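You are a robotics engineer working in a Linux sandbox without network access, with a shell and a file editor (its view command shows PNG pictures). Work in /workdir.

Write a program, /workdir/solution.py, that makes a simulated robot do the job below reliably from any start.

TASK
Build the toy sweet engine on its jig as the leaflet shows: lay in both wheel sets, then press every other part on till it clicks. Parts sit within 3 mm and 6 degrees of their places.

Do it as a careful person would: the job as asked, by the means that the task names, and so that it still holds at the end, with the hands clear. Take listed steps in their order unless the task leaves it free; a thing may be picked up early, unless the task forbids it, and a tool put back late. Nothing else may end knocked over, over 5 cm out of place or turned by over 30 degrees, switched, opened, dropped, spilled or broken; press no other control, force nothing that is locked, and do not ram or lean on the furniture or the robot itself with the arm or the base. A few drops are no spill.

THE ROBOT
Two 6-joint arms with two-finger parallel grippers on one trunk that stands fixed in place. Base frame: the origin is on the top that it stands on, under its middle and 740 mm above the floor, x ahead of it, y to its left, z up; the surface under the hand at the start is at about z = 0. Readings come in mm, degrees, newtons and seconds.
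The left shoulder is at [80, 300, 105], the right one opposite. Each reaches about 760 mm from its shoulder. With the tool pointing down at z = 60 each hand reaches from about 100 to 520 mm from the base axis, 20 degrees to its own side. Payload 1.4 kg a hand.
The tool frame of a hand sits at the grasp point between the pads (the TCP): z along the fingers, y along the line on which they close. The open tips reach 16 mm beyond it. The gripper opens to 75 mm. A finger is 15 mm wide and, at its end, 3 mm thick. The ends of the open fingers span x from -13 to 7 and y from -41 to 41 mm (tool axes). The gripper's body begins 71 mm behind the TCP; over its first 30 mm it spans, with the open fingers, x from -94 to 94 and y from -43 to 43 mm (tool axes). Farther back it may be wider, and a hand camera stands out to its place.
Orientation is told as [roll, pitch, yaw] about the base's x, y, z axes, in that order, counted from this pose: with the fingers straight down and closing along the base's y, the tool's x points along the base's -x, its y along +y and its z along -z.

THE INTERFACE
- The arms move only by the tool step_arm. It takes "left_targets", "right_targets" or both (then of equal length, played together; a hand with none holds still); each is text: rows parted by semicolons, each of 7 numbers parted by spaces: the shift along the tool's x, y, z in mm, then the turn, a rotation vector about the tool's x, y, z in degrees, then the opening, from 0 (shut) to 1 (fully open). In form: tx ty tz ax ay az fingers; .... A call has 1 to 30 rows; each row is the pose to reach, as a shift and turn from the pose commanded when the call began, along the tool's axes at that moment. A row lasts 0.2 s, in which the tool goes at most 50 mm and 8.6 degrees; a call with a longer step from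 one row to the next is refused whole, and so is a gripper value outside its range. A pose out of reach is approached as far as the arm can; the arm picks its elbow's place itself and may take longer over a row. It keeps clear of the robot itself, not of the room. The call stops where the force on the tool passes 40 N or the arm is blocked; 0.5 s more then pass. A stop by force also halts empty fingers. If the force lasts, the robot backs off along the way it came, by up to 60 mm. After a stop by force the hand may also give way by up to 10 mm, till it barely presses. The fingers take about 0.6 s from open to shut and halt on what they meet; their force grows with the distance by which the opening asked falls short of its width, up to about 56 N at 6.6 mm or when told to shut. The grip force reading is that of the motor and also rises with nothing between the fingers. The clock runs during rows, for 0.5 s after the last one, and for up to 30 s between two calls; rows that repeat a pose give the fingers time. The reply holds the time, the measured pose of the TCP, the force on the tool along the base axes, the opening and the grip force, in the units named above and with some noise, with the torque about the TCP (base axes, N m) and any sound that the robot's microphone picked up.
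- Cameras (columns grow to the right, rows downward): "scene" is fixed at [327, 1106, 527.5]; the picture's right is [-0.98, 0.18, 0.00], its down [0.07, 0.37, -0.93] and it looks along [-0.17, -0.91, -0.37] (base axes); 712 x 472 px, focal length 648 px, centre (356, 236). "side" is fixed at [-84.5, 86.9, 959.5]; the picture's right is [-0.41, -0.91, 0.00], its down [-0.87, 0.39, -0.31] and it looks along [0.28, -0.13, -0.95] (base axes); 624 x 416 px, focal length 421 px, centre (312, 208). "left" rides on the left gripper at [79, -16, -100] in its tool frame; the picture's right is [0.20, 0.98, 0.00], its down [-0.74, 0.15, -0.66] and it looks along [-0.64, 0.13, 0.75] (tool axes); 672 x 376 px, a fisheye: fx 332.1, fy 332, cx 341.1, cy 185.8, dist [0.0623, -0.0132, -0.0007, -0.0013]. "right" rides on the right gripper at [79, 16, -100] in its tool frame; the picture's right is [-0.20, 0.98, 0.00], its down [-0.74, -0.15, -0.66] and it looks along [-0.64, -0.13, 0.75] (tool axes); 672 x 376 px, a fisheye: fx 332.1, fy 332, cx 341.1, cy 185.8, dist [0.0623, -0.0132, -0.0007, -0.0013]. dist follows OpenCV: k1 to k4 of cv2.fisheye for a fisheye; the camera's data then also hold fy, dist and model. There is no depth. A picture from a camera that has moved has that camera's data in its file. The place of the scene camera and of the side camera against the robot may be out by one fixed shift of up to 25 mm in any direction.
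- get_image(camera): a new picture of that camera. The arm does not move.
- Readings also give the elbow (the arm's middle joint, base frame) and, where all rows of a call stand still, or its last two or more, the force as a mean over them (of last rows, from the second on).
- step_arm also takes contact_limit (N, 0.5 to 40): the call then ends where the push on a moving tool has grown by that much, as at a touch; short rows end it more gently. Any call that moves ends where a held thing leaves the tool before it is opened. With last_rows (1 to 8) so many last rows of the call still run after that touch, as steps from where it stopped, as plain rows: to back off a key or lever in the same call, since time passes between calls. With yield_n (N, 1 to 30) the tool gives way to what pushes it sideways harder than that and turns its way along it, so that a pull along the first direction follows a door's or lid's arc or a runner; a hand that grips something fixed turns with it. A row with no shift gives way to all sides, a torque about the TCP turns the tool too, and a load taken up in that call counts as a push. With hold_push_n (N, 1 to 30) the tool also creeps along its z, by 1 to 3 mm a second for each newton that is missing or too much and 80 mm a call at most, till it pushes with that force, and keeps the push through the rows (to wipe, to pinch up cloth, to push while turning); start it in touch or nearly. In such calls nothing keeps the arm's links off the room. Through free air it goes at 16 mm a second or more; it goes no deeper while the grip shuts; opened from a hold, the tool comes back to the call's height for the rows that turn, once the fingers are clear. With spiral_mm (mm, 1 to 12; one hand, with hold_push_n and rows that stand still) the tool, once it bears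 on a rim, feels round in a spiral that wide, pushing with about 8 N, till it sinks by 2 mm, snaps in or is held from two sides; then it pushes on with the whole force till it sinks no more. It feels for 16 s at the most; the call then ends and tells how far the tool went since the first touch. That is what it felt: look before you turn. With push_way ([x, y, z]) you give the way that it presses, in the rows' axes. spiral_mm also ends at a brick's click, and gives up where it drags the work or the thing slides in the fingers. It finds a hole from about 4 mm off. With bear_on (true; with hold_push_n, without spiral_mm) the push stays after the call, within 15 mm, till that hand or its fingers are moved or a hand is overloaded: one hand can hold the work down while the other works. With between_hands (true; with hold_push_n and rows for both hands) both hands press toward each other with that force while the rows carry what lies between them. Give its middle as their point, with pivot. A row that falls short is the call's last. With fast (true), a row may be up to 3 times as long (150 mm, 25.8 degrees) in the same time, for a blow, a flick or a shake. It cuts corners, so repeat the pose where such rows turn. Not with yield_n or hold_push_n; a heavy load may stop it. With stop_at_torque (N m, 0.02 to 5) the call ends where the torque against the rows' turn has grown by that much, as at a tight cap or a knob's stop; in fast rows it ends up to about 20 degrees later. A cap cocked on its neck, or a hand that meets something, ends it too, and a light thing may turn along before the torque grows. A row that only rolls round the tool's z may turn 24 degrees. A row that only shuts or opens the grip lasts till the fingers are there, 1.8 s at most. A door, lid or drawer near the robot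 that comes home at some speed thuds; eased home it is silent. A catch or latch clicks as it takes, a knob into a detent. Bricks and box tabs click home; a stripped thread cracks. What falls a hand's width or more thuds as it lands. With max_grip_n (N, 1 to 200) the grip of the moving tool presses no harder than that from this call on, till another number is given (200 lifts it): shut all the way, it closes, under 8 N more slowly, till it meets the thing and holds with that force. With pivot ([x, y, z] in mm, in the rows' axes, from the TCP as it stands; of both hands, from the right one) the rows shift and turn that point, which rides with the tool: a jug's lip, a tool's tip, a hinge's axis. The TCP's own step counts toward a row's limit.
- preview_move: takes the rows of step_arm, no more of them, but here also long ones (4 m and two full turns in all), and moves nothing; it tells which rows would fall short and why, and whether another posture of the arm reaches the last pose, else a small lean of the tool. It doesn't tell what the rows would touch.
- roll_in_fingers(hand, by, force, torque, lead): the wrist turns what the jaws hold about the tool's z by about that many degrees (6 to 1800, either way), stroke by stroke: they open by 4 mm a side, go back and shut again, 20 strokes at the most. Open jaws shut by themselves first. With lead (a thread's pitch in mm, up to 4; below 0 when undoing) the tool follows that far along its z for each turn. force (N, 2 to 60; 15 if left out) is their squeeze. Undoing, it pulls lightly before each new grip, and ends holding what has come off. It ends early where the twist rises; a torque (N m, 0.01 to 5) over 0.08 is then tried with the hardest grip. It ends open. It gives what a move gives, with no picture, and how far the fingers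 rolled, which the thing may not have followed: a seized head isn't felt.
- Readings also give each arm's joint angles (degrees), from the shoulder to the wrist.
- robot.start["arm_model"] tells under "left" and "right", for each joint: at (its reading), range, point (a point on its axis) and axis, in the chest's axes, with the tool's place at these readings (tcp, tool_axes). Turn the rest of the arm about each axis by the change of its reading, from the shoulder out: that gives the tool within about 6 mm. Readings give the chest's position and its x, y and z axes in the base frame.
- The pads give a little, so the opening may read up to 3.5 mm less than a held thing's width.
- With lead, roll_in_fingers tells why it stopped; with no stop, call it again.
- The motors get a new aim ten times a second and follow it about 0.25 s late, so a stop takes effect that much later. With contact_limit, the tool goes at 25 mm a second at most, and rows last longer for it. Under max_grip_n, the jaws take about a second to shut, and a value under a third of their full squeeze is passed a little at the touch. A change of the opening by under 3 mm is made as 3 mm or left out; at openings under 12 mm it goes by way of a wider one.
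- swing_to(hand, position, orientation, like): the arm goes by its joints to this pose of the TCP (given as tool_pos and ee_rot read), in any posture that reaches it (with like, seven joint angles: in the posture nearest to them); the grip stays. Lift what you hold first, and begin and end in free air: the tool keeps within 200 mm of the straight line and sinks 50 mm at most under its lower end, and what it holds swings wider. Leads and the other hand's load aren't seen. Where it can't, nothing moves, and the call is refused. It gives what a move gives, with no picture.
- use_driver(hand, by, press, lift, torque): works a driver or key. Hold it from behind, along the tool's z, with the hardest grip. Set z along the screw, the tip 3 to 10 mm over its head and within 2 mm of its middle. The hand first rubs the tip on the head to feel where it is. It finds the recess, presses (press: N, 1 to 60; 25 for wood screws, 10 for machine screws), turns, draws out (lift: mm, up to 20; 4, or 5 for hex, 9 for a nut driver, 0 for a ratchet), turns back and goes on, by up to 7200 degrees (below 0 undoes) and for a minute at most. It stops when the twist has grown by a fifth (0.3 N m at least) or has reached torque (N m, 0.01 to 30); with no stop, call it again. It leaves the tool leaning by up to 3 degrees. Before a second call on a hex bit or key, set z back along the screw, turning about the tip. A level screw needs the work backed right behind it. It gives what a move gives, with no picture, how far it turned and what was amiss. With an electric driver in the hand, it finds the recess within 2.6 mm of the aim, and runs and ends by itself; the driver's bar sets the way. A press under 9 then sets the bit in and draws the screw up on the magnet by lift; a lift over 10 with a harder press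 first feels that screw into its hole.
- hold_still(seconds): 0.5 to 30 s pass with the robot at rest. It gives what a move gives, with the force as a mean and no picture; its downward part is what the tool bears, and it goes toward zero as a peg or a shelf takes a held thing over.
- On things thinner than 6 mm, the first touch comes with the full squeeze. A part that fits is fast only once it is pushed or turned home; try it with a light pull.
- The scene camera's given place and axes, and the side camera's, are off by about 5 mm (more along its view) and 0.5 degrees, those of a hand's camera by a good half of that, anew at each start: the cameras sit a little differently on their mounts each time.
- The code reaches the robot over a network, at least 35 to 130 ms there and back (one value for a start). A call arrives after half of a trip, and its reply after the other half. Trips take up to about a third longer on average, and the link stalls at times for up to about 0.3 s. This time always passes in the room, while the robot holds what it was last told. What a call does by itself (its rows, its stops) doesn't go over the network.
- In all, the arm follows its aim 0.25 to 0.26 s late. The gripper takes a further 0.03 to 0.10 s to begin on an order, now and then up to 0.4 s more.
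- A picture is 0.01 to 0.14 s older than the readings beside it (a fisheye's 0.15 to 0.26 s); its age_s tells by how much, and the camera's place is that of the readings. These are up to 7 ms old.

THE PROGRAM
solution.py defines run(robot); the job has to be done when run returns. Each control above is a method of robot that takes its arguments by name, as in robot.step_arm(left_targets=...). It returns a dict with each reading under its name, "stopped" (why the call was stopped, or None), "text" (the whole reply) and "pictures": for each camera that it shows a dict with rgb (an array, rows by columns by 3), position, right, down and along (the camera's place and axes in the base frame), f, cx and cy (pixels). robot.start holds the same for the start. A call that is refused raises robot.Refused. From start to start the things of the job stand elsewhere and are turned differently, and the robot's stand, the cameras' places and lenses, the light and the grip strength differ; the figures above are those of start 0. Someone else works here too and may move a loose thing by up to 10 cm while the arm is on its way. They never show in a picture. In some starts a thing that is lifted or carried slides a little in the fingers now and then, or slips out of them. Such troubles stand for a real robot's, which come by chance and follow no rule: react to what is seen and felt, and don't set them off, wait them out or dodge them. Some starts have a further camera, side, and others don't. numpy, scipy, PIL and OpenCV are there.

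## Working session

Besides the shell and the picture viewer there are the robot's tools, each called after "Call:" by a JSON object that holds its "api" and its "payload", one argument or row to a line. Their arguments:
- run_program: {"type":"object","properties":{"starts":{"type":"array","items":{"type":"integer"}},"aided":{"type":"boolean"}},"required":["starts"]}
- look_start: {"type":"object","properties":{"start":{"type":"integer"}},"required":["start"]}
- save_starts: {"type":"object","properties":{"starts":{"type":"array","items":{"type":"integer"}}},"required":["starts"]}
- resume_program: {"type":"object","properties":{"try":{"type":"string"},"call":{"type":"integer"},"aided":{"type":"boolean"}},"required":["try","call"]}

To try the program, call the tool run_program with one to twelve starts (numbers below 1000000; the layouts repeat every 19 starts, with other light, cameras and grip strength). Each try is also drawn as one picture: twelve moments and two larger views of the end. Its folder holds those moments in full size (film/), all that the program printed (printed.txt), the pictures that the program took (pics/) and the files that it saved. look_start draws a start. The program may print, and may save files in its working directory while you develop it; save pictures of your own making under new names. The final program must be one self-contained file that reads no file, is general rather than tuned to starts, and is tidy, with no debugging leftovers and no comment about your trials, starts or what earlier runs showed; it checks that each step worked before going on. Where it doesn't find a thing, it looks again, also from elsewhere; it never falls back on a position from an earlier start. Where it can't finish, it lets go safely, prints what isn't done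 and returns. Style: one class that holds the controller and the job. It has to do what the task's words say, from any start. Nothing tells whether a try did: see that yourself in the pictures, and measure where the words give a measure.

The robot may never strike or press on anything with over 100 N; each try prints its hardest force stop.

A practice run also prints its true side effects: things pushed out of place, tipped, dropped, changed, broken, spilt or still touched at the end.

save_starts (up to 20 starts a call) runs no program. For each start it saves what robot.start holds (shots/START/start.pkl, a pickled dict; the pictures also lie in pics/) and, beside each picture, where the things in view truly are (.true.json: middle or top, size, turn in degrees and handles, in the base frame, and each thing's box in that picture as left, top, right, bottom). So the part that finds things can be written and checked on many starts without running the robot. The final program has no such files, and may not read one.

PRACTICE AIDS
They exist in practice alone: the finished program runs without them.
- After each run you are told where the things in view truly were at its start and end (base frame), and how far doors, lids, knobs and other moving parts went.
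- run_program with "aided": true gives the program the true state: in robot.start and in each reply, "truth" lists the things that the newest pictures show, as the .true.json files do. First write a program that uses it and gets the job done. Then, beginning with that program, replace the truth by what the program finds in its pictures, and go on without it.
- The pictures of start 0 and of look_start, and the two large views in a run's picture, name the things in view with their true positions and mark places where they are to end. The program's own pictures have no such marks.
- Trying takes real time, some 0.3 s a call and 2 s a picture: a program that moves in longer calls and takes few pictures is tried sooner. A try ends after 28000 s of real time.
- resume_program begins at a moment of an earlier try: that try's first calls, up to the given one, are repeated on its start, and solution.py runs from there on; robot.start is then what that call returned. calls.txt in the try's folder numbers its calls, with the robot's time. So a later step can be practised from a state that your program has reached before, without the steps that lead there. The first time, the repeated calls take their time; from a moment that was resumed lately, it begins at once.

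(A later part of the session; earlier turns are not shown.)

```bash
cd /workdir && cat src/e_belief.py
```

```text
# ---------------------------------------------------------------- the controller

# Spreads of a pose (three shifts, three turns), in the axes of what it rests on.
ANYWHERE = (25, 25, 0.3, 0.3, 0.3, 20)
NUDGED = (3, 3, 0.3, 0.3, 0.3, 6)
IN_THE_JIG = (0.5, 0.7, 0.3, 0.1, 0.1, 0.6)
JOSTLED = (0.2, 0.4, 0, 0, 0, 0.5)
IN_THE_SLOTS = (0.5, 0.7, 0.3, 0.3, 0.1, 2)
SEATED = (0.25, 0.25, 0.3, 0.3, 0.2, 0.3)
IN_THE_FINGERS = (0.3, 0.1, 0.3, 0.5, 1, 0.5)
SLID = (2.5, 0.2, 2.5, 1.5, 8, 1.5)
SWAY = (0.2, 0.3, 0.3, 0.8, 1, 0.8)  # of the joints
MODEL_ERROR = np.square([0.12, 0.12, 0.12, 0.15, 0.15, 0.15])
BELIEVED = 0.5
PULSE_SCATTER = np.array([0.06, 0.22, 0.22, 0.12, 0.18, 0.12])
REGRASP_COST, HOPELESS = 4, 50
SHOVE_STATIONS = np.array([-16, 25, 50, 75])  # how far the fingers are past their first touch of a part
GRIP = 30
PROBING_FORCE, PRESSING_FORCE, PRESSING_STEP = 8, 35, 3
PEG_HEIGHT, SLOT_DEPTH = 6, 9
# Parts that stand close behind a neighbour are brought down this far to the rear.
FROM_BEHIND = {"cab": 15, "bunker": 15}
# The survey: how far the arm is swung outward, how far the hand is rolled, and which way its camera faces.
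SWEEP = [(-60, 27, -88), (-35, 27, -88), (-10, 27, -88), (-60, -20, 88), (-35, -5, 88), (-10, -5, 88), (15, -5, 88), (45, -20, 88),
         (105, 5, -88), (75, 20, -88), (45, 5, -88), (20, 27, -88), (0, 0, -88)]
SWEPT_RADIUS, SWEPT_HEIGHT = 340, 160
# Where to aim beside the seat, try by try, along and across the fingers.
SEARCH = [(0, 0), (0, 0), (1.2, 0), (-1.2, 0), (0, 1.2), (0, -1.2), (2.2, 0), (-2.2, 0)]


class EngineBuilder:
    """Keeps the estimate of arms and parts, moves the arms and does the job."""

    def __init__(self, robot):
        self.robot = robot
        ends = np.cumsum([36] * len(HANDS) + [6] * len(SHAPES))
        self.block = {name: slice(end - (36 if name in HANDS else 6), end) for name, end in zip([*HANDS, *SHAPES], ends)}
        means, spreads = (np.concatenate(column) for column in zip(*ARM_ERRORS.values()))
        self.state = np.r_[means, means, np.zeros(6 * len(SHAPES))]
        self.covariance = np.diag(np.r_[spreads, spreads, np.ones(6 * len(SHAPES))] ** 2)
        self.things, self.arms, self.clicks = {}, {}, 0
        self.votes, self.table_seen = np.zeros((3, len(VOXELS)), bool), np.zeros(FLOOR.shape[:2], bool)
        for hand in HANDS:
            tool = self.tool_reading(robot.start, hand)
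            q = backward(inv(shoulder(hand)) @ tool)
            self.arms[hand] = Record(q=q, aim=q, lag=np.zeros(6), opening=1.0, table=None, gap=robot.start[hand + "_finger_gap"],
                                     friction=np.c_[FRICTION, np.tile([0.16, 0, 0], (6, 1))], stiction=np.full(6, 0.15),
                                     friction_spread=np.tile(np.diag([0.2, 0.06, 0.05, 0.2]) ** 2, (6, 1, 1)), avoid=[],
                                     mount=inv(tool) @ camera_pose(robot.start["pictures"][hand]))
            self.anchor(hand, tool[:3, 3])

    # ------------------------------------------------------------ where things are

    @staticmethod
    def tool_reading(reply, hand):
        roll, pitch, yaw = reply[hand + "_ee_rot"]
        return shift(*reply[hand + "_tool_pos"]) @ turn("z", yaw) @ turn("y", pitch) @ turn("x", roll) @ DOWN

    def errors(self, hand, state=None):
        values = (self.state if state is None else state)[..., self.block[hand]]
        return Record(**{name: values[..., 6 * k:6 * k + 6] for k, name in enumerate(ARM_ERRORS)})

    def wander(self, hand):
        """Where the state keeps the errors of an arm that belong to its present posture alone."""
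        first = self.block[hand].start + 6 * list(ARM_ERRORS).index("wander")
        return slice(first, first + 6)

    def tool(self, hand, state=None, q=None):
        """The tool's true pose at the present or at given joint readings."""
        arm, error = self.arms[hand], self.errors(hand, state)
        q = arm.q if q is None else q
        torque = gravity_torque(q) - GAIN * (arm.aim - arm.q)
        true = q + error.offset + error.flex * torque + error.play * arm.lag + error.wander
        return shoulder(hand) @ twist(error.stand) @ forward(true)

    def camera(self, hand, state=None):
        return self.tool(hand, state) @ self.arms[hand].mount @ twist(self.errors(hand, state).camera)

    def joints_for(self, hand, tool):
        """The joint readings at which the tool truly has a pose; for many poses, without the arm's flex."""
        error = self.errors(hand)
        q = backward(inv(shoulder(hand) @ twist(error.stand)) @ tool) - error.offset
        if tool.ndim == 2:
            q = q - error.play * self.arms[hand].lag - error.wander
            q = q - error.flex * gravity_torque(q)
        return q

    def frame(self, name, state=None):
        """The pose of a thing, a hand, a finger (hand, side) or the table (None)."""
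        state = self.state if state is None else state
        if name is None:
            return np.eye(4)
        if name in HANDS:
            return self.tool(name, state)
        if isinstance(name, tuple):
            return self.tool(name[0], state) @ shift(y=name[1] * self.arms[name[0]].gap / 2)
        thing = self.things[name]
        return self.frame(thing.parent, state) @ thing.anchor @ twist(state[..., self.block[name]]) @ thing.rest

    def place(self, name, parent, local, spread, face=0):
        """Starts the estimate of a thing afresh, at a pose relative to what it rests on."""
        anchor, block = shift(*carry(local, SHAPES[name].centre)), self.block[name]
        self.things[name] = Record(parent=parent, anchor=anchor, rest=inv(anchor) @ local, face=face, merit=BELIEVED, doubts=0)
        self.state[block], self.covariance[block], self.covariance[:, block] = 0, 0, 0
        self.loosen(name, spread)

    def lose(self, name, near):
        """Keeps no more of a part than where to begin the search for it."""
        self.place(name, None, shift(*near[:2]), ANYWHERE)
        self.things[name].doubts = 1

    def loosen(self, name, spread):
        axis = np.r_[0, 0, 0, self.things[name].rest[:3, :3] @ SHAPES[name].axis]
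        visible = np.eye(6) - np.outer(axis, axis)
        self.covariance[self.block[name], self.block[name]] += visible @ np.diag(np.square(spread)) @ visible

    def middle(self, name):
        return carry(self.frame(name), SHAPES[name].centre)

    def loose(self):
        return [name for name in PARTS if name in self.things and self.things[name].parent is None]

    def probes(self):
        """The state, followed by copies that each differ a little in one entry."""
        return self.state + 1e-3 * np.eye(len(self.state) + 1, len(self.state), -1)

    def anchor(self, hand, position):
        """Tells the filter that the fingertips start near their reading, however far the hand is turned from its own."""
        places = self.tool(hand, self.probes())[:, :3, 3]
        jacobian = (places[1:] - places[0]).T / 1e-3
        gain = self.covariance @ jacobian.T @ inv(jacobian @ self.covariance @ jacobian.T + 2.5 ** 2 * np.eye(3))
        self.state += gain @ (position - places[0])
        self.covariance -= gain @ jacobian @ self.covariance

    def hand_over(self, name, parent, spread):
        """Lets a thing ride on another parent from now on, keeping what is known of it."""
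        probes, block, face = self.probes(), self.block[name], self.things[name].face
        local = inv(self.frame(parent, probes)) @ self.frame(name, probes)
        covariance = self.covariance.copy()
        self.place(name, parent, local[0], spread, face)
        jacobian, thing = np.eye(len(self.state)), self.things[name]
        jacobian[block] = untwist(inv(thing.anchor) @ local[1:] @ inv(thing.rest)).T / 1e-3
        self.covariance = jacobian @ covariance @ jacobian.T
        self.loosen(name, spread)

    def note_joints(self, hand, q, passed=()):
        """Takes in new joint readings: the links trail in their play, and the small errors wander."""
        arm, block = self.arms[hand], self.wander(hand)
        link = arm.q + PLAY * arm.lag
        for motor in [*passed, q]:
            link = np.clip(link, motor - PLAY, motor + PLAY)
        lag, kept = (link - q) / PLAY, np.exp(-np.abs(q - arm.q) / 6)
        self.state[block] *= kept
        self.covariance[block] *= kept[:, None]
        self.covariance[:, block] *= kept
        fresh = np.square(ARM_ERRORS["wander"][1]) * (1 - kept ** 2) + (0.03 * (lag - arm.lag)) ** 2
        self.covariance[block, block] += np.diag(fresh)
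        arm.q, arm.lag = q, lag

    # ------------------------------------------------------------ seeing

    def sight(self, hand, names):
        """Things as (shape, pose in the hand's camera), and how their poses change with the state."""
        probes = self.probes()
        eye, items, rows = inv(self.camera(hand, probes)), [], []
        for name in names:
            model, poses = FINGERS[name[1]] if isinstance(name, tuple) else SHAPES[name], eye @ self.frame(name, probes)
            items.append((model, poses[0]))
            centred = poses @ shift(*model.centre)
            rows.append(untwist(inv(centred[0]) @ centred[1:]).T / 1e-3)
        return items, np.vstack(rows)

    def scenery(self, hand, without=()):
        """All that is known, as items in the hand's camera."""
        eye = inv(self.camera(hand))
        items = [(SHAPES[name], eye @ self.frame(name)) for name, thing in self.things.items()
                 if name not in without and not thing.doubts]
        items += [(FINGERS[side], eye @ self.frame((hand, side))) for side in BOTH if (hand, side) not in without]
        return items + [(RAIL, eye @ self.tool(hand))]

    def fit(self, view, names, reach=None, without=()):
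        """Fits things to a picture without believing it yet."""
        items, jacobian = self.sight(view.hand, names)
        spread = jacobian @ self.covariance @ jacobian.T + np.diag(np.tile(MODEL_ERROR, len(names)))
        if reach is None:
            sizes = np.sqrt(np.diag(spread)).reshape(-1, 2, 3).max(2)
            reach = max(2.5 * view.lens["f"] * (size[0] + np.radians(size[1]) * model.radius) / norm(carry(pose, model.centre))
                        for size, (model, pose) in zip(sizes, items))
        others = self.scenery(view.hand, [*names, *without])
        expected, (items, fits) = items, align(view, items, others, spread, reach)
        for k, ((model, pose), fit) in enumerate(zip(items, fits)):
            patch = window_round(view, carry(pose, model.centre), 1.15 * model.radius)
            explained, borne_out, fit.shown = overlap(patch, items[k], cast(items[:k] + items[k + 1:] + others, patch.rays))
            fit.pose, fit.merit, fit.presence = pose, explained * np.sqrt(fit.found), borne_out * np.sqrt(fit.found)
            fit.good = fit.presence > 0.42 and fit.length > 8
            apart, own = untwist(shift(*-model.centre) @ inv(expected[k][1]) @ pose @ shift(*model.centre)), slice(6 * k, 6 * k + 6)
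            fit.surprise = apart @ np.linalg.solve(np.eye(6) + fit.information @ spread[own, own], fit.information @ apart)
        return dict(zip(names, fits))

    def absorb(self, hand, fits):
        """The filter's update with fitted poses."""
        prior, noise = self.state.copy(), np.diag(np.tile(MODEL_ERROR, len(fits)))
        information = block_diag(*[fit.information for fit in fits.values()])
        gradient = np.concatenate([fit.gradient for fit in fits.values()])
        for _ in range(3):
            items, jacobian = self.sight(hand, list(fits))
            apart = np.concatenate([untwist(shift(*-model.centre) @ inv(fit.pose) @ pose @ shift(*model.centre))
                                    for fit, (model, pose) in zip(fits.values(), items)]) + jacobian @ (prior - self.state)
            spread = jacobian @ self.covariance @ jacobian.T + noise
            gain = self.covariance @ jacobian.T @ inv(np.eye(len(noise)) + information @ spread)
            self.state = prior + gain @ (gradient - information @ apart)
        self.covariance -= gain @ information @ jacobian @ self.covariance
        self.covariance = (self.covariance + self.covariance.T) / 2

    def allow_slide(self, view, name):
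        """Frees the estimate of a held part if the picture shows that it has moved in the fingers."""
        fast, covariance = self.fit(view, [name])[name], self.covariance.copy()
        self.loosen(name, SLID)
        slid = self.fit(view, [name])[name]
        if not slid.good or slid.merit < fast.merit + (-0.03 if fast.surprise > 20 else 0.1):
            self.covariance = covariance

    def allow_sway(self, view, fits):
        """Frees the estimate of the arm's posture if things then fit the picture clearly better; gives their fits."""
        covariance, block = self.covariance.copy(), self.wander(view.hand)
        self.covariance[block, block] += np.diag(np.square(SWAY))
        freer = self.fit(view, list(fits))
        if sum((freer[name].presence - fit.presence) * fit.shown for name, fit in fits.items()) > 0.25:
            return freer
        self.covariance = covariance
        return fits

    def in_view(self, view, name):
        middle = carry(inv(self.camera(view.hand)), self.middle(name))
        margin = view.lens["f"] * SHAPES[name].radius / norm(middle) * 0.6
        return norm(middle) < 520 and middle[2] > 0 and np.all(np.abs(project(view.lens, middle) - view.size / 2) < view.size / 2 + margin)

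    def vague(self, view, name):
        """Whether a thing's place in the picture is too uncertain for its edges to be told apart."""
        jacobian = self.sight(view.hand, [name])[1][:3]
        return np.trace(jacobian @ self.covariance @ jacobian.T) > 9 ** 2

    def track(self, view):
        """Updates the known things in view; gives the fits of all that were tried."""
        names = [name for name in self.things if self.in_view(view, name)]
        for name in sorted(names, key=lambda name: -SHAPES[name].radius):
            find = self.things[name].parent is None and self.vague(view, name) and self.search(view, name, self.middle(name))
            if find:
                self.recognise(view, name, find)
        names = [name for name in names if not self.vague(view, name)]
        if not names:
            return {}
        for name in self.held(view.hand):
            self.allow_slide(view, name)
        fits = self.fit(view, names)
        if any(fit.shown > 0.55 and not fit.good for fit in fits.values()):
            fits = self.allow_sway(view, fits)
        good = [name for name, fit in fits.items() if fit.good]
        if good:
            self.absorb(view.hand, fits if len(good) == len(names) else self.fit(view, good))
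        for name, fit in fits.items():
            thing = self.things[name]
            if fit.shown > 0.55 and fit.length > 12:
                thing.doubts = 0 if fit.good else thing.doubts + 1
                thing.merit += 0.5 * (fit.merit - thing.merit)
        return fits

    def guess(self, name, face, pose):
        """Assumes a thing at a pose on the table; the jig brings the chassis along."""
        self.place(name, None, pose, ANYWHERE, face)
        if name == "jig":
            self.place("chassis", "jig", np.eye(4), IN_THE_JIG)
        return [name, "chassis"] if name == "jig" else [name]

    def search(self, view, name, around):
        """The pose on the table at which a thing fits a picture best, if it fits anywhere."""
        kind, camera, own = KINDS[name], self.camera(view.hand), [name, "chassis"] if name == "jig" else [name]
        others = self.scenery(view.hand, own)
        hidden = silhouettes(view, [item for item in others if item[0] is not JIG], 3)
        saved, best = (self.state, self.covariance, self.things), None
        for direction in colour_seeds(view, camera, kind, hidden):
            if around is not None and norm(on_level(camera, direction, 10)[:2] - around[:2]) > 150:
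                continue
            candidates = rough_poses(view, camera, kind, direction, others)
            for rough, face, pose in candidates:
                if rough < max(0.35, 0.75 * candidates[0][0]):
                    break
                self.state, self.covariance, self.things = (copy.copy(entry) for entry in saved)
                fits = self.fit(view, self.guess(name, face, pose), 14 if kind.shape.radius > 50 else 8)
                merit, shown = np.mean([(fit.merit, fit.shown) for fit in fits.values()], 0)
                if shown > 0.6 and merit > BELIEVED and (best is None or merit > best.merit):
                    best = Record(merit=merit, face=face, pose=pose, fits=fits)
        self.state, self.covariance, self.things = saved
        return best

    def spot(self, view, name, around):
        """Searches a picture for a thing, and believes a find that fits better than the present estimate."""
        best = self.search(view, name, around)
        if best is None:
            return
        old = self.things.get(name)
        if old is not None:
            fit = view.fits.get(name)
            if best.merit < (fit.merit if fit is not None and fit.shown > 0.55 else min(old.merit, 0.68) * (old.doubts == 0)) + 0.04:
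                return
        if old is None or old.parent is not None or not self.recognise(view, name, best):
            self.guess(name, best.face, best.pose)
            self.absorb(view.hand, best.fits)
        self.things[name].merit, self.things[name].doubts = best.merit, 0
        view.fits.update(best.fits)
        for other in self.loose():
            if other != name and norm(self.middle(other) - self.middle(name)) < 14:
                del self.things[other]

    def recognise(self, view, name, find):
        """Takes a find as a sighting of the unmoved thing if the present uncertainty allows that."""
        (item,), jacobian = self.sight(view.hand, [name])
        spread = jacobian @ self.covariance @ jacobian.T + np.diag([1.0, 1, 1, 9, 9, 9])
        centre = shift(*SHAPES[name].centre)
        for symmetry in symmetries(KINDS[name], self.frame(name)):
            apart = untwist(inv(item[1] @ symmetry @ centre) @ find.fits[name].pose @ centre)
            if find.face == self.things[name].face and apart @ inv(spread) @ apart < 20:
                self.things[name].rest = self.things[name].rest @ symmetry
                self.absorb(view.hand, find.fits)
                return True
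        return False

    def look(self, hand, wanted=(), around=None, fingers=False):
        """Takes a picture with a hand's camera, follows the known things and searches for the wanted ones.
        A search round a place also minds other parts that may have been moved there."""
        arm, picture = self.arms[hand], self.robot.get_image(camera=hand)["pictures"][hand]
        self.note_joints(hand, backward(inv(shoulder(hand)) @ camera_pose(picture) @ inv(arm.mount)))
        view = prepare(picture, arm.table)
        view.hand, arm.table = hand, view.table
        if fingers:
            self.absorb(hand, self.fit(view, [(hand, side) for side in BOTH]))
        view.fits = self.track(view)
        for name in wanted:
            self.spot(view, name, around)
        for name in [] if around is None else self.loose():
            unseen = name in self.things and name not in wanted and not self.shows(view, name)
            if unseen and norm(self.middle(name) - around) < 200:
                self.spot(view, name, self.middle(name))
        return view

    @staticmethod
    def shows(view, name):
        return name in view.fits and view.fits[name].good

    def carve(self, view):
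        """Space through which the bare table shows is free; other unexplained pixels speak for an obstacle."""
        cameras = self.camera(view.hand, self.probes())
        points, leans = carry(inv(cameras[0]), VOXELS), (cameras[1:, 2, :3] - cameras[0, 2, :3]) / 1e-3
        rows = np.flatnonzero(points[:, 2] > 20)
        pixels = np.rint(project(view.lens, points[rows])).astype(int)
        inside = (pixels >= 0).all(1) & (pixels < view.size).all(1)
        rows, (u, v) = rows[inside], pixels[inside].T
        scenery, size = self.scenery(view.hand), 5 * view.lens["f"] / norm(points[rows], axis=1)
        own, known = silhouettes(view, scenery[-3:], 12), silhouettes(view, scenery[:-3], 10)
        bare = (view.labels == TABLE) & ~own
        depth = [cv2.distanceTransform(mask.astype(np.uint8), cv2.DIST_L2, 3)[v, u] for mask in (bare, bare | known, bare | known | own)]
        self.votes[:, rows] |= [depth[0] > size, (depth[1] > size) & ~own[v, u], depth[2] < size]
        ground = rows[(depth[0] > size) & (rows % len(VOXEL_LEVELS) == 0)]
        blur = np.sqrt(np.trace(leans.T @ self.covariance @ leans)) * norm(points[ground], axis=1) ** 2 / cameras[0, 2, 3]
        self.table_seen.flat[ground[blur < 12] // len(VOXEL_LEVELS)] = True

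    def acquit(self, name):
        """Forgets what spoke for an obstacle at a part; that may have been the part, before it was recognised."""
        self.votes[2, norm(VOXELS - self.middle(name), axis=1) < SHAPES[name].radius + 30] = False

    def walls(self):
        return WALL_HEIGHT * beyond(self.table_seen)

    def free_space(self, without=()):
        """The ceilings over all that stands on the table, but for the named and the held things."""
        free, explained, blocked = self.votes.reshape(3, *FLOOR.shape[:2], -1)
        free = free | (explained & ~blocked)
        heights = np.where(free.any(2), VOXEL_LEVELS[free.argmax(2)] - 3, VOXEL_LEVELS[-1]).astype(np.float32)
        x, y = FLOOR[..., 0], FLOOR[..., 1]
        heights[(x < 90) | ((x < 150) & (np.abs(np.abs(y) - 300) < 130)) | (np.hypot(x, y) < 125)] = 0
        heights *= binary_opening(heights > 0, np.ones((2, 2)))
        leaflet = binary_dilation(binary_opening(heights > 0, np.ones((12, 16))), np.ones((5, 7))) & (heights > 0)
        inside = 10 * cv2.distanceTransform((heights > 0).astype(np.uint8), cv2.DIST_L2, 3)
        heights = np.minimum(heights, np.where(leaflet, 10 * LEAFLET_SLOPE * leaflet.cumsum(0), CLUTTER_HEIGHT + (inside / 5) ** 2))
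        heights = np.minimum(heights, np.where(np.hypot(x - 60, np.abs(y) - 300) < SWEPT_RADIUS, SWEPT_HEIGHT, np.inf))
        solids = [carry(self.frame(name), corners) for name, thing in self.things.items()
                  if name not in without and thing.parent not in HANDS for corners in SHAPES[name].solids]
        return ceilings(np.maximum(heights, self.walls()), OWN_BODY + solids)
```

```bash
cd /workdir && cat src/f_motion.py src/g_plan.py
```

```text
    # ------------------------------------------------------------ moving

    def rows(self, hand, aims):
        """Rows that take the commanded pose through joint postures."""
        arm = self.arms[hand]
        steps = untwist(inv(forward(arm.aim)) @ forward(np.array(aims)))
        for before, step in zip(steps[:, 3:], steps[1:, 3:]):
            if norm(step - before) > 180:
                step *= 1 - 360 / norm(step)
        return ";".join(" ".join(f"{value:.3f}" for value in (*step, arm.opening)) for step in steps)

    @staticmethod
    def subdivide(start, postures, length, angle):
        """Postures along straight lines in joint space, no farther apart than given."""
        path = []
        for q in postures:
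            step = untwist(inv(forward(start)) @ forward(start + (q - start) * 0.05)) * 20
            count = int(max(norm(step[:3]) / length, norm(step[3:]) / angle)) + 1
            path += list(start + (q - start) * (np.arange(count)[:, None] + 1) / count)
            start = q
        return path

    def drag(self, hand, q, way=0):
        """How far ahead the joints must be commanded to move one way (1), the other (-1) or to rest (0)."""
        return (drag_terms(q, way) * self.arms[hand].friction).sum(1)

    def send(self, hand, aims, **options):
        """Commands postures, one row each, and takes in the readings. Gives whether all rows were done."""
        arm, aims = self.arms[hand], self.subdivide(self.arms[hand].aim, aims, 36, 7)
        while aims:
            batch, aims = aims[:25], aims[25:]
            reply = self.robot.step_arm(**{hand + "_targets": self.rows(hand, batch)}, **options)
            q, passed = backward(inv(shoulder(hand)) @ self.tool_reading(reply, hand)), [arm.q]
            cut_short = bool(reply["stopped"]) or any("reach" in key for key in reply)
            for aim in batch:
                passed.append(np.clip(passed[-1], aim - FRICTION, aim + FRICTION))
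            wide = np.ptp(passed, axis=0) > 1
            self.note_joints(hand, q, [] if cut_short else [np.where(wide, p + q - passed[-1], q) for p in passed[1:]])
            arm.aim, arm.gap, arm.force = q if cut_short else batch[-1], reply[hand + "_finger_gap"], reply[hand + "_force"]
            self.clicks += "snap" in str(reply.get("heard"))
            if cut_short:
                self.recover_command(hand, reply)
                return False
        return True

    def recover_command(self, hand, reply):
        """A stop leaves the commanded pose uncertain; this makes it the pose of the reply."""
        with suppress(self.robot.Refused):
            self.robot.swing_to(hand=hand, position=reply[hand + "_tool_pos"], orientation=reply[hand + "_ee_rot"],
                                like=reply[hand + "_joint angles"])

    def glide(self, hand, postures, speed=30):
        """Moves through postures at so many mm a row, each joint commanded ahead by its drag, and learns that drag."""
        arm = self.arms[hand]
        path = np.array(self.subdivide(arm.q, postures, speed, speed / 5))
        way, run, aims = np.zeros(6), np.zeros(6), []
        for q, step in zip(path, np.diff(path, axis=0, prepend=[arm.q])):
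            way, run = np.clip(way + step / 0.12, -1, 1), np.where(run * step < 0, 0, run) + step
            aims.append(q + self.drag(hand, q, way))
        if not self.send(hand, aims + aims[-1:]):
            return False
        terms, surprise = drag_terms(arm.q, way), np.clip(path[-1] - arm.q, -0.8, 0.8)
        for joint in np.flatnonzero(np.abs(run) > 1.2):
            spread = arm.friction_spread[joint]
            gain = spread @ terms[joint] / (terms[joint] @ spread @ terms[joint] + 0.2 ** 2)
            arm.friction[joint] += gain * surprise[joint]
            spread += np.diag([0.02, 0, 0, 0.02]) ** 2 - np.outer(gain, terms[joint] @ spread)
        return True

    def relax(self, hand):
        """Takes all push off a hand without moving it."""
        arm = self.arms[hand]
        self.send(hand, self.subdivide(arm.aim, [arm.q + self.drag(hand, arm.q)], 10, 2))

    def set_gap(self, hand, gap, **options):
        self.arms[hand].opening = float(np.clip(gap / 75, 0, 1))
        self.send(hand, [self.arms[hand].aim] * 2, **options)

    def allowed(self, hand, postures, margin=0):
        """Whether the robot would follow these postures, with a margin round the last; it knows its own body best."""
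        path = self.subdivide(self.arms[hand].aim, postures, 50, 12)
        path = [path[k] for k in np.unique(np.linspace(0, len(path) - 1, 25).round().astype(int))]
        if margin:
            beside = shift(margin * np.array([1, 0, -1, 0]), margin * np.array([0, 1, 0, -1]), -margin)
            path += list(backward(beside @ forward(path[-1])).clip(JOINT_LOW, JOINT_HIGH))
        try:
            return "fall short" not in self.robot.preview_move(**{hand + "_targets": self.rows(hand, path)})["text"]
        except self.robot.Refused:
            return False

    def held(self, hand):
        return [name for name, thing in self.things.items() if thing.parent == hand]

    def travel(self, hand, goal, space=None, then=()):
        """Goes to a posture over everything on the table; the postures to follow must be allowed too."""
        arm, error = self.arms[hand], self.errors(hand)
        space, stand = space or self.free_space(), shoulder(hand) @ twist(error.stand)
        points = np.vstack([*hand_points(max(arm.gap, 75 * arm.opening)),
                            *[carry(inv(self.tool(hand)) @ self.frame(name), SHAPES[name].points[::25]) for name in self.held(hand)]])
        ends, routes = np.array([arm.q, goal]), []
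        heights = (stand @ forward(ends))[:, 2, 3]
        for level, inward in [(level, inward) for level in (0, 70, 100, 135, 175, 230) for inward in (0, 70)]:
            vias = raised(ends, np.maximum(level - heights, 0), inward * (norm(forward(ends)[:, :2, 3], axis=1) > 270))
            route = [*vias.clip(JOINT_LOW + 1, JOINT_HIGH - 1), goal]
            _, wrists, _, poses = stand @ links(np.array(self.subdivide(arm.q, route, 12, 4)) + error.offset)
            hazard = (crowding(space, poses, points, BODY_MARGINS) + crowding(space, wrists, WRIST, BODY_MARGINS)
                      + 1000 * (carry(poses, points)[..., 2].min(1) < 5))
            away = np.min([norm(poses[:, :2, 3] - poses[k, :2, 3], axis=1) for k in (0, -1)], 0) > 12
            routes.append((np.where(away, hazard, np.minimum(hazard, 3)).sum() + 0.12 * len(poses), route))
        for cost, route in sorted(routes, key=lambda entry: entry[0])[:3]:
            if cost < 1000 and self.allowed(hand, [*route, *then], 2):
                return self.glide(hand, route)
        return False

    def park(self, hand):
        """Folds an arm away. It is left commanded to where it is, as a stop of the other arm would leave it."""
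        arm = self.arms[hand]
        if np.abs(arm.q - PARKED[hand]).max() > 6 and not self.travel(hand, PARKED[hand]):
            self.glide(hand, [raised(arm.q, np.array(120.0), 40).clip(JOINT_LOW + 1, JOINT_HIGH - 1), PARKED[hand]], 20)
        if np.abs(arm.aim - arm.q).max() > 0.25:
            self.send(hand, [arm.q])

    def setback(self, hand, tool, penalty, reason):
        """An error to raise, after which the planner shuns this pose of the tool."""
        if self.held(hand) and self.arms[hand].gap < 4:
            return RuntimeError("it has left the fingers")
        self.arms[hand].avoid.append((tool, penalty))
        return RuntimeError(reason)

    def settle(self, hand, target, weights, tolerance, tries=6):
        """Brings the tool to target(), error weighted in the table's axes, with short pulses on as few joints as will do.
        Gives the number of pulses."""
        arm, boost = self.arms[hand], np.zeros((3, 6))
        for attempt in range(tries + 1):
            tool, goal = self.tool(hand), target()
            level = shift(*goal[:3, 3])
            error = untwist(inv(level) @ goal @ inv(tool) @ level) * weights
            if norm(error) < tolerance or attempt == tries:
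                break
            jacobian = np.array([untwist(inv(level) @ self.tool(hand, q=arm.q + step) @ inv(tool) @ level)
                                 for step in 0.01 * np.eye(6)]).T / 0.01 * np.array(weights)[:, None]
            scatter = (norm(jacobian, axis=0) * PULSE_SCATTER) ** 2
            options = []
            for chosen in lattice(*[(0, 1)] * 6)[1:]:
                step = np.linalg.solve((jacobian * chosen).T @ (jacobian * chosen) + 0.01 * np.eye(6), (jacobian * chosen).T @ error)
                options.append((norm(error - jacobian @ step) ** 2 + scatter @ chosen, step))
            step = min(options, key=lambda entry: entry[0])[1]
            way = np.sign(step.round(2)).astype(int)
            step[0] += self.errors(hand).play[0] * (arm.lag[0] + way[0]) * abs(way[0])
            goal, extra = arm.q + step, way * (arm.stiction + boost[way, range(6)])
            if not self.send(hand, [goal + self.drag(hand, goal, way) + extra] * 2 + [goal + self.drag(hand, goal)]):
                raise self.setback(hand, tool, 6, "the arm is held up")
            short = np.clip((goal - arm.q) * way, -0.4, 0.4)
            boost[way, range(6)] += np.where(short > 0.7 * np.abs(step), 0.12, 0.5 * short)
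            arm.stiction += 0.1 * short
        return attempt

    # ------------------------------------------------------------ planning

    def pose_costs(self, hand, tools, space, gap, stroke=0):
        """What it costs to have the tool at these poses, by the room for the hand and for the joints."""
        q = self.joints_for(hand, tools)
        room, costs = slack(q), np.full(len(tools), np.inf)
        rows = np.flatnonzero((room > 4) & (norm(forward(q)[:, :2, 3], axis=1) > 85))
        fingers, body = hand_points(gap, stroke)
        costs[rows] = (2 * np.exp((4 - room[rows]) / 5) + crowding(space, tools[rows], fingers, FINGER_MARGINS)
                       + crowding(space, tools[rows], body, BODY_MARGINS)
                       + crowding(space, shoulder(hand) @ links(q[rows])[1], WRIST, BODY_MARGINS))
        return np.where(costs < 1000, costs, np.inf)

    def shunned(self, hand, tools):
        """The penalties of poses near those at which something went wrong."""
        return sum(penalty * ((norm(tools[..., :3, 3] - bad[:3, 3], axis=-1) < 30) & (tools[..., :3, 0] @ bad[:3, 0] > 0.97))
                   for bad, penalty in self.arms[hand].avoid)

    def staging_spots(self, radius, space):
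        """Places on the table where a part has room, the roomiest first and none close to another."""
        spots = lattice(np.arange(130, 421, 10), np.arange(-520, 361, 10))
        bare = (space[FINGER_MARGINS[0]] < 0).astype(np.uint8)
        room = MAP_CELL * cv2.distanceTransform(bare, cv2.DIST_L2, 3)[tuple(map_cells(spots).T)]
        chosen = []
        for k in np.argsort(-room):
            if room[k] > radius + 12 and all(norm(spots[k] - spots[j]) > 42 for j in chosen):
                chosen.append(k)
        return spots[chosen], 0.75 * np.exp((radius + 12 - room[chosen]) / 15)

    def plan(self, name):
        """The first move of the cheapest way to the seat: a hand, a hold, and where that takes the part.

        Each hold is a node; holds are linked by the poses on the table at which one leaves the part and
        another takes it."""
        kind, thing, space = PARTS[name], self.things[name], self.free_space([name])
        holds, start, at_seat = holds_of(kind), self.frame(name), self.free_space([name, kind.base])
        faces = sorted({0, thing.face} | ({1} if kind.faces[thing.face][2, 2] < -0.9 else set()))
        rests = {face: [setting_down(kind, kind.faces[face], hold) for hold in holds] for face in faces}

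        def costs(hand, poses, hold, space=space):
            tools = poses @ hold.pose
            return self.pose_costs(hand, tools, space, hold.gap, hold.gap - hold.width) + self.shunned(hand, tools)

        nodes = [(hand, k) for hand in HANDS for k in range(len(holds))]
        starts, seats = start @ symmetries(kind, start), self.frame(kind.base) @ kind.seat @ symmetries(kind, np.eye(4))
        taking, finishing = np.full((len(nodes), len(starts)), np.inf), np.full((len(nodes), len(seats)), np.inf)
        for row, (hand, k) in enumerate(nodes):
            rest, tilt = rests[thing.face][k], tilt_of(holds[k].pose)
            if rest and not rest.lean:
                taking[row] = rest.cost + 0.5 * holds[k].rank + costs(hand, starts, holds[k])
            if tilt < 31 and holds[k].rank < kind.seating_grips:
                finishing[row] = 0.08 * tilt + holds[k].rank + costs(hand, seats, holds[k], at_seat)
        onward, goals = finishing.min(1), [(None, seats[k]) for k in finishing.argmin(1)]
        if (taking.min(1) + onward).min() > REGRASP_COST:
            spots, crowded = self.staging_spots(kind.shape.radius, space)
            crowded += norm(spots - start[:2, 3], axis=1) / 1000
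            places = (shift(*spots.T)[:, None] @ turn("z", np.arange(0, 360, 15))).reshape(-1, 4, 4)
            stages = {face: np.full((len(nodes), len(places)), np.inf, np.float32) for face in faces}
            for face in faces:
                for row, (hand, k) in enumerate(nodes):
                    turning = sum(rests[other][k] is not None for other in faces) > 1
                    if rests[face][k] and (turning or k % 3 == 0 or np.isfinite(onward[row])):
                        stages[face][row] = (rests[face][k].cost + np.repeat(crowded, 24)
                                             + costs(hand, places @ rests[face][k].pose, holds[k]))
            for face in faces * 4:
                level = np.array([rests[face][k] is not None and not rests[face][k].lean for _, k in nodes])
                remaining = (stages[face][level] + onward[level, None]).min(0, initial=np.inf)
                order = len(symmetries(kind, kind.faces[face]))
                remaining = np.tile(remaining.reshape(len(spots), order, 24 // order).min(1), order).ravel()
                totals = stages[face] + remaining + REGRASP_COST
                for row in np.flatnonzero(totals.min(1, initial=np.inf) < onward):
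                    best = totals[row].argmin()
                    onward[row], goals[row] = totals[row, best], (face, places[best] @ rests[face][nodes[row][1]].pose)
        totals = taking + onward[:, None]
        if not np.isfinite(totals.min()):
            return None
        row, variant = np.unravel_index(totals.argmin(), totals.shape)
        thing.rest = thing.rest @ inv(start) @ starts[variant]
        (hand, k), (face, pose) = nodes[row], goals[row]
        return Record(name=name, hand=hand, hold=holds[k], face=face, pose=pose, cost=totals.min())

    def reaches(self, hand, tool, gap, margin):
        """Whether the robot's check against its own body lets the hand come down to a pose, with room to spare."""
        self.park(OTHER[hand])
        q, self.arms[hand].opening = self.joints_for(hand, tool), gap / 75
        return self.allowed(hand, [PARKED[hand] * (0, 1, 1, 1, 1, 1), raised(q, np.array(60.0)), q], margin)

    def choose(self, name):
        """The best move that the robot lets pass."""
        tight = []
        for _ in range(40):
            move = self.plan(name)
            if move is None or move.cost > HOPELESS:
                break
            for tool in (self.frame(name) @ move.hold.pose, move.pose @ move.hold.pose):
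                if not any(np.allclose(tool, other) for other in tight) and not self.reaches(move.hand, tool, move.hold.gap, 9):
                    tight.append(tool)
                    self.arms[move.hand].avoid.append((tool, 3 if self.reaches(move.hand, tool, move.hold.gap, 4) else HOPELESS))
                    break
            else:
                return move
        return None

    def shoves(self, name):
        """Pushes with shut fingers that bring a part to where the hands have more room: (hand, start, end), the best first."""
        pose, middle, space = self.frame(name), self.middle(name)[:2], self.free_space([name])
        corners, ways = carry(pose, SHAPES[name].corners), turn("z", np.arange(0, 360, 15))[:, :2, 0]
        sides = ConvexHull(corners[:, :2] - middle).equations
        contacts = middle - ways / (ways @ sides[:, :2].T / sides[:, 2]).max(1, keepdims=True)
        steps = shift(*np.multiply.outer(ways.T, SHOVE_STATIONS))
        upright = (steps[:, 1:, None] @ shift(*middle, 18) @ turn("z", np.arange(0, 360, 30)) @ DOWN).reshape(-1, 4, 4)
        cramped = np.min([self.pose_costs(hand, upright, space, 50, 25) for hand in HANDS], 0)
        cramped = cramped.reshape(len(ways), -1, 2, 6).min(2).clip(0, 10).mean(2)
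        rubbing = crowding(space, (shift(z=9) @ steps[:, 1:] @ pose).reshape(-1, 4, 4), SHAPES[name].points[::10], FINGER_MARGINS)
        outcomes = 2 * cramped + rubbing.reshape(len(ways), -1).clip(0, 10).cumsum(1) + 0.01 * SHOVE_STATIONS[1:]
        yaw, pitch, roll, height = lattice(np.arange(0, 360, 30), (-40, -20, 0, 20, 40), (-20, 0, 20),
                                           [h for h in (4, 9, 14) if h < corners[:, 2].max() - 5]).T
        tools = turn("z", yaw) @ turn("y", pitch) @ turn("x", roll) @ DOWN @ shift(-1, 0, -16)
        tools = shift(z=height - carry(tools, hand_points(0)[0])[..., 2].min(1)) @ tools
        paths, options = (shift(*contacts.T)[:, None] @ steps)[:, :, None] @ tools, []
        for hand in HANDS:
            costs = np.stack([self.pose_costs(hand, paths[:, k].reshape(-1, 4, 4), space if k else self.free_space(), 3)
                              .reshape(len(ways), -1) for k in range(len(SHOVE_STATIONS))], 1)
            costs = np.maximum.accumulate(costs, 1)[:, 1:] + outcomes[..., None] + 0.03 * tilt_of(tools) + 0.1 * height
            costs += self.shunned(hand, paths[:, :1])
            options += [(costs[way, far, k], hand, paths[way, 0, k], paths[way, far + 1, k])
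                        for (way, k), far in np.ndenumerate(costs.argmin(1)) if costs[way, far, k] < HOPELESS]
        return [option[1:] for option in sorted(options, key=lambda option: option[0])]

    def viewpoints(self, hand, target, distance, space):
        """Postures that show a point well, each with its cost and the camera's bearing."""
        mount = self.arms[hand].mount
        sight = np.array([-np.sin(np.radians(24)), -mount[1, 3] / distance, np.cos(np.radians(24))])
        yaw, pitch, roll = lattice(np.arange(0, 360, 15), (-30, -15, 0, 15), (-25, 0, 25)).T
        tools = shift(*target) @ turn("z", yaw) @ turn("y", pitch) @ turn("x", roll) @ DOWN @ shift(*-(mount[:3, 3] + distance * sight))
        costs = self.pose_costs(hand, tools, space, 75) + 0.02 * tilt_of(tools) + crowding(space, tools, hand_points(75)[0], BODY_MARGINS)
        return self.joints_for(hand, tools), costs, yaw

    def inspect(self, hand, target, count, wanted=(), distance=200, until=lambda view: False):
        """Looks at a point from several sides; gives the views."""
        self.park(OTHER[hand])
        space, views = self.free_space(), []
        postures, costs, bearings = self.viewpoints(hand, target, distance, space)
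        costs += 0.004 * np.abs(postures - self.arms[hand].q).max(1)
        for _ in range(count + 2):
            best = costs.argmin()
            if len(views) == count or costs[best] > 100 or (views and until(views[-1])):
                break
            if self.travel(hand, postures[best], space):
                views.append(self.look(hand, wanted, target))
                self.carve(views[-1])
            costs += 4 * np.exp(-((bearings - bearings[best] + 180) % 360 - 180) ** 2 / 50 ** 2)
        return views

    def survey(self):
        """Sweeps both cameras over the table from high up, finds the parts and maps what else stands there.
        An arm swings outward only as far as it has seen the table go on."""
        sweeps = []
        for hand in HANDS:
            arm, side = self.arms[hand], SIDE[hand]
            self.park(OTHER[hand])
            self.park(hand)
            arm.opening = 0.1
            for azimuth, roll, facing in SWEEP:
                posture = np.array([side * azimuth, -12, 97, 84, side * roll, side * facing])
                _, wrists, _, tools = shoulder(hand) @ links(np.array(self.subdivide(arm.q, [posture], 30, 15)))
                space = ceilings(self.walls(), [])
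                cramped = crowding(space, wrists, WRIST, BODY_MARGINS) + crowding(space, tools, hand_points(75)[1], BODY_MARGINS) >= 1
                if (azimuth > 0 and cramped.any()) or not self.allowed(hand, [posture]):
                    continue
                if not self.glide(hand, [posture]):
                    break
                wanted = [name for name in KINDS if name not in self.things or self.things[name].parent is None]
                sweeps.append((self.look(hand, sorted(wanted, key=lambda name: name in self.things)), copy.copy(arm)))
                self.carve(sweeps[-1][0])
            self.glide(hand, [PARKED[hand]])
        return sweeps

    def map_table(self, sweeps):
        """Carves the free space anew from earlier pictures, with the calibration as it now stands."""
        arms, self.votes[:], self.table_seen[:] = dict(self.arms), False, False
        for view, arm in sweeps:
            self.arms[view.hand] = arm
            self.carve(view)
        self.arms = arms
```

```bash
cd /workdir && cat src/dev.py tmp/full.py tmp/dry.py; ls runs | tail -30; du -sh runs; df -h /workdir | tail -1
```

```text
# ================================================================ development harness
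import pickle, time, zlib, traceback
np.set_printoptions(suppress=True, linewidth=220, precision=2)
TRUE = {'engine deck': 'deck', 'cab roof': 'roof', 'engine cab': 'cab', 'coal bunker': 'bunker', 'sweet-filled boiler': 'boiler',
        'engine chimney': 'chimney', 'steam dome': 'dome', 'wheel set': 'wheels', 'engine chassis': 'chassis'}


class Tap:
    def __init__(s, robot):
        s.stops = []
        s.robot, s.start, s.Refused, s.n, s.pics, s.log, s.truth, s.last = robot, robot.start, robot.Refused, 0, 0, [], [], None

    def __getattr__(s, name):
        def call(**k):
            r = getattr(s.robot, name)(**k); s.n += 1
            if name == 'get_image':
                s.pics += 1; s.truth = r.get('truth', []); s.picture = r['pictures'][k['camera']]
            else:
                s.log.append((s.n, name, k, {a: b for a, b in r.items() if a not in ('pictures', 'truth')}))
                if name != 'preview_move': s.last = r
                odd = {a: b for a, b in r.items() if b and not a.startswith(('left_', 'right_', 'chest', 'time_s', 'text', 'pictures', 'truth', 'taken', 'stopped in', 'stops so')) and 'joints allow' not in a}
                if odd and name != 'preview_move': print('   #%d' % s.n, odd)
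                if r.get('stopped'): s.stops.append('#%d %s' % (s.n, str(r['stopped'])[:40]))
                if name == 'preview_move' and 'fall short' in r['text']: print('   #%d preview:' % s.n, r['text'][:160].replace('\n', ' '))
            return r
        return call


class Dev(EngineBuilder):
    quiet = seating = False

    def __init__(s, robot):
        s.looks, s.moves, s.t0, s.notes = [], [], time.time(), []
        tap = Tap(robot)
        if len(robot.start.get('pictures') or {}) < 3:
            tap.last = robot.start; tap.start = pickle.load(open('/workdir/shots/0/start.pkl', 'rb'))
        super().__init__(tap)

    def snap(s):
        return copy.deepcopy(dict(state=s.state, covariance=s.covariance, things=s.things, arms=s.arms))

    def look(s, hand, wanted=(), around=None, fingers=False):
        before = s.snap(); t = time.process_time()
        v = super().look(hand, wanted, around, fingers)
        after = s.snap(); del after['covariance']; w, V = np.linalg.eigh(before['covariance']); before['covariance'] = np.linalg.qr((V * np.sqrt(w.clip(0))).T)[1].astype(np.float32)[np.triu_indices(len(w))]
        s.looks.append(dict(n=s.robot.n, hand=hand, wanted=list(wanted), around=around, fingers=fingers, picture={k: x for k, x in s.robot.picture.items() if k != 'rgb'}, truth=s.robot.truth, before=before, after=after))
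        if not s.quiet:
            print('  look %d #%d %s %.1fs' % (len(s.looks) - 1, s.robot.n, hand[0], time.process_time() - t),
                  ' '.join('%s:%.2f%s' % (n[:5], f.presence, '' if f.shown > .55 else '(%.1f)' % f.shown) for n, f in v.fits.items()),
                  '| new', [n for n in s.things if n not in before['things'] or not np.allclose(before['things'][n].anchor, s.things[n].anchor)])
        return v

    def send(s, hand, aims, **k):
        a = s.arms[hand]; b = (a.q.copy(), a.aim.copy(), a.friction.copy())
        r = super().send(hand, aims, **k)
        s.moves.append((s.robot.n, hand, b, np.array(aims), __import__('sys')._getframe(1).f_code.co_name, k, a.q.copy(), a.aim.copy(), a.force))
        return r

    def off(s, name, tag=''):
        k = PARTS[name]; seat = s.frame(k.base) @ k.seat; T = s.frame(name)
        e = min((untwist(inv(seat @ y) @ T) for y in symmetries(k, np.eye(4))), key=lambda e: norm(e[3:])); h = s.things[name].parent
        print('   #%d %s %s off' % (s.robot.n, name, tag), e, *(('F', s.robot.last[h + '_force'], 'gap', s.arms[h].gap, 'aim-q', s.arms[h].aim - s.arms[h].q) if h in HANDS and s.robot.last else ()))
        return e

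    def true(s, name):
        for t in s.robot.truth:
            if t['name'] in TRUE and TRUE[t['name']] in (name.split()[-1], 'chassis' * s.seating): print('      TRUE', t['name'], t['centre'], t['yaw'], t['tilt'])

    def settle(s, hand, target, weights, tolerance, tries=6):
        n = s.robot.n; e0 = untwist(inv(shift(*target()[:3, 3])) @ target() @ inv(s.tool(hand)) @ shift(*target()[:3, 3]))
        r = super().settle(hand, target, weights, tolerance, tries); print('   settle', e0, '->', untwist(inv(shift(*target()[:3, 3])) @ target() @ inv(s.tool(hand)) @ shift(*target()[:3, 3])), 'in', r) if r else 0; return r

    def plan(s, name, *a, **k):
        t = time.process_time(); m = super().plan(name, *a, **k)
        print('  PLAN', name, 'face', s.things[name].face, '%.1fs' % (time.process_time() - t), m and (m.hand, 'w', m.hold.width, 'tilt %.0f' % tilt_of(m.hold.pose), 'pick tilt %.0f' % tilt_of(s.frame(name) @ m.hold.pose), 'to face', m.face, m.pose[:3, 3].round(), 'cost %.1f' % m.cost))
        return m

    def press(s, hand, force, depth):
        n = s.held(hand)[0]; super().press(hand, force, depth); s.off(n, 'pressed %d' % force)

    def sink(s, hand, depth):
        n = s.held(hand)[0]
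        if s.seating: s.off(n, 'READY')
        super().sink(hand, depth)

    def seat(s, move):
        s.seating = True; s.current = move; s.checkpoint('seat ' + move.name)
        try: super().seat(move); s.off(move.name, 'SEATED'); s.true(move.name)
        finally: s.seating = False

    def take(s, move):
        s.seating = False; super().take(move)
        print('   #%d in hand' % s.robot.n, untwist(s.in_hand(move) @ move.hold.pose), 'gap', s.arms[move.hand].gap, s.robot.last[move.hand + '_gripper_force'])

    def put(s, move, careful=True):
        super().put(move, careful); print('   #%d put' % s.robot.n, careful, 'face', s.things[move.name].face, s.middle(move.name)); s.true(move.name)

    def advance(s, name):
        s.checkpoint('advance ' + name); super().advance(name)

    def let_go(s, move):
        s.notes.append('#%d %s: %s' % (s.robot.n, move.name, __import__('sys').exc_info()[1])); print('   MISHAP', s.notes[-1]); s.true(move.name); super().let_go(move)

    def track(s, view):
        for t in s.robot.truth:
            if t['name'] == 'engine chassis' and t['tilt'] > 3 and not any('TILT' in n for n in s.notes): s.notes.append('#%d TILT' % s.robot.n)
        return super().track(view)

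    def allow_slide(s, view, name):
        c = s.covariance[s.block[name], s.block[name]][0, 0]; super().allow_slide(view, name)
        if s.covariance[s.block[name], s.block[name]][0, 0] > c + 1: print('   #%d SLIDE' % s.robot.n, name)

    def report(s):
        for n, t in s.things.items():
            T = s.frame(n); print('   %-13s on %-8s face %d merit %.2f doubts %d' % (n, t.parent, t.face, t.merit, t.doubts), carry(T, SHAPES[n].centre).round(1), 'yaw %.1f' % np.degrees(np.arctan2(T[1, 0], T[0, 0])))
        for h in HANDS: print('   ', h, {k: v.round(2).tolist() for k, v in vars(s.errors(h)).items() if k != 'wander'}, '\n      fric', s.arms[h].friction.T.round(2).tolist(), 'stic', s.arms[h].stiction)

    def begin(s):
        super().begin(); s.report()

    def find(s, name):
        s.notes.append('#%d find %s' % (s.robot.n, name)); print('   FIND', name); super().find(name)

    def look_closer(s, name):
        s.notes.append('#%d room %s' % (s.robot.n, name)); print('   ROOM', name); return super().look_closer(name)

    def shove(s, name):
        s.notes.append('#%d shove %s' % (s.robot.n, name)); s.checkpoint('shove ' + name); print('   SHOVE', name, s.middle(name)); super().shove(name); print('   SHOVED to', s.middle(name))

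    def checkpoint(s, tag):
        d = s.snap(); d['votes'] = np.packbits(s.votes); d['extra'] = {k: v for k, v in vars(s).items() if k in ('clicks', 'current', 'table_seen')}
        pickle.dump(d, open('cp_%d.pkl' % s.robot.n, 'wb')); print('== checkpoint', tag, 'call', s.robot.n, 'real %.0fs' % (time.time() - s.t0))

    def restore(s, path):
        s.robot.n = int(path.split('_')[-1][:-4])
        d = pickle.load(open(path, 'rb')); s.votes = np.unpackbits(d.pop('votes'))[:s.votes.size].reshape(s.votes.shape).astype(bool); vars(s).update(d.pop('extra')); vars(s).update(d)

    def dump(s):
        pickle.dump(dict(looks=s.looks, moves=s.moves, calls=s.robot.log, votes=np.packbits(s.votes)), open('log.pkl', 'wb'))
        print('calls', s.robot.n, 'pictures', s.robot.pics, 'real %.0fs cpu %.0fs' % (time.time() - s.t0, time.process_time()))


def run(robot):
    b = Dev(robot)
    try:
        experiment(b)
    except Exception:
        traceback.print_exc(file=__import__('sys').stdout)
    b.dump(); print('NOTES', b.notes[:14], b.robot.stops[:6])


def experiment(b):
    b.build(); b.report(); print(' ' * 2400); print(b.missing())
from dv import *
import io,contextlib
def first(st):
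    for d in sorted(glob.glob('/workdir/runs/*_start%d'%st))[::-1]:
        n=int(d.split('/')[-1][:3]); c=[int(f.split('_')[-1][:-4]) for f in glob.glob(d+'/cp_*.pkl')]
        if n>15 and c and min(c)<100: return cp(n,st)
def one(st):
    o=io.StringIO()
    with contextlib.redirect_stdout(o):
        b=first(st)
        if b: print(st,dry(b,False))
    return o.getvalue()
if __name__=='__main__':
    from multiprocessing import Pool
    print(''.join(Pool(2).map(one,eval(sys.argv[1]) if sys.argv[1:] else range(19))))
018_start17
018_start18
018_start2
018_start7
019_start11
019_start13
019_start16
019_start17
019_start18
019_start9
020_start0
020_start1
020_start10
020_start12
020_start14
020_start2
020_start3
020_start5
020_start6
020_start8
021_start0
021_start11
021_start12
021_start13
021_start16
021_start17
021_start18
021_start4
021_start5
021_start7
4.2G	runs
/dev/vda        252G  5.7G   76G   7% /
```

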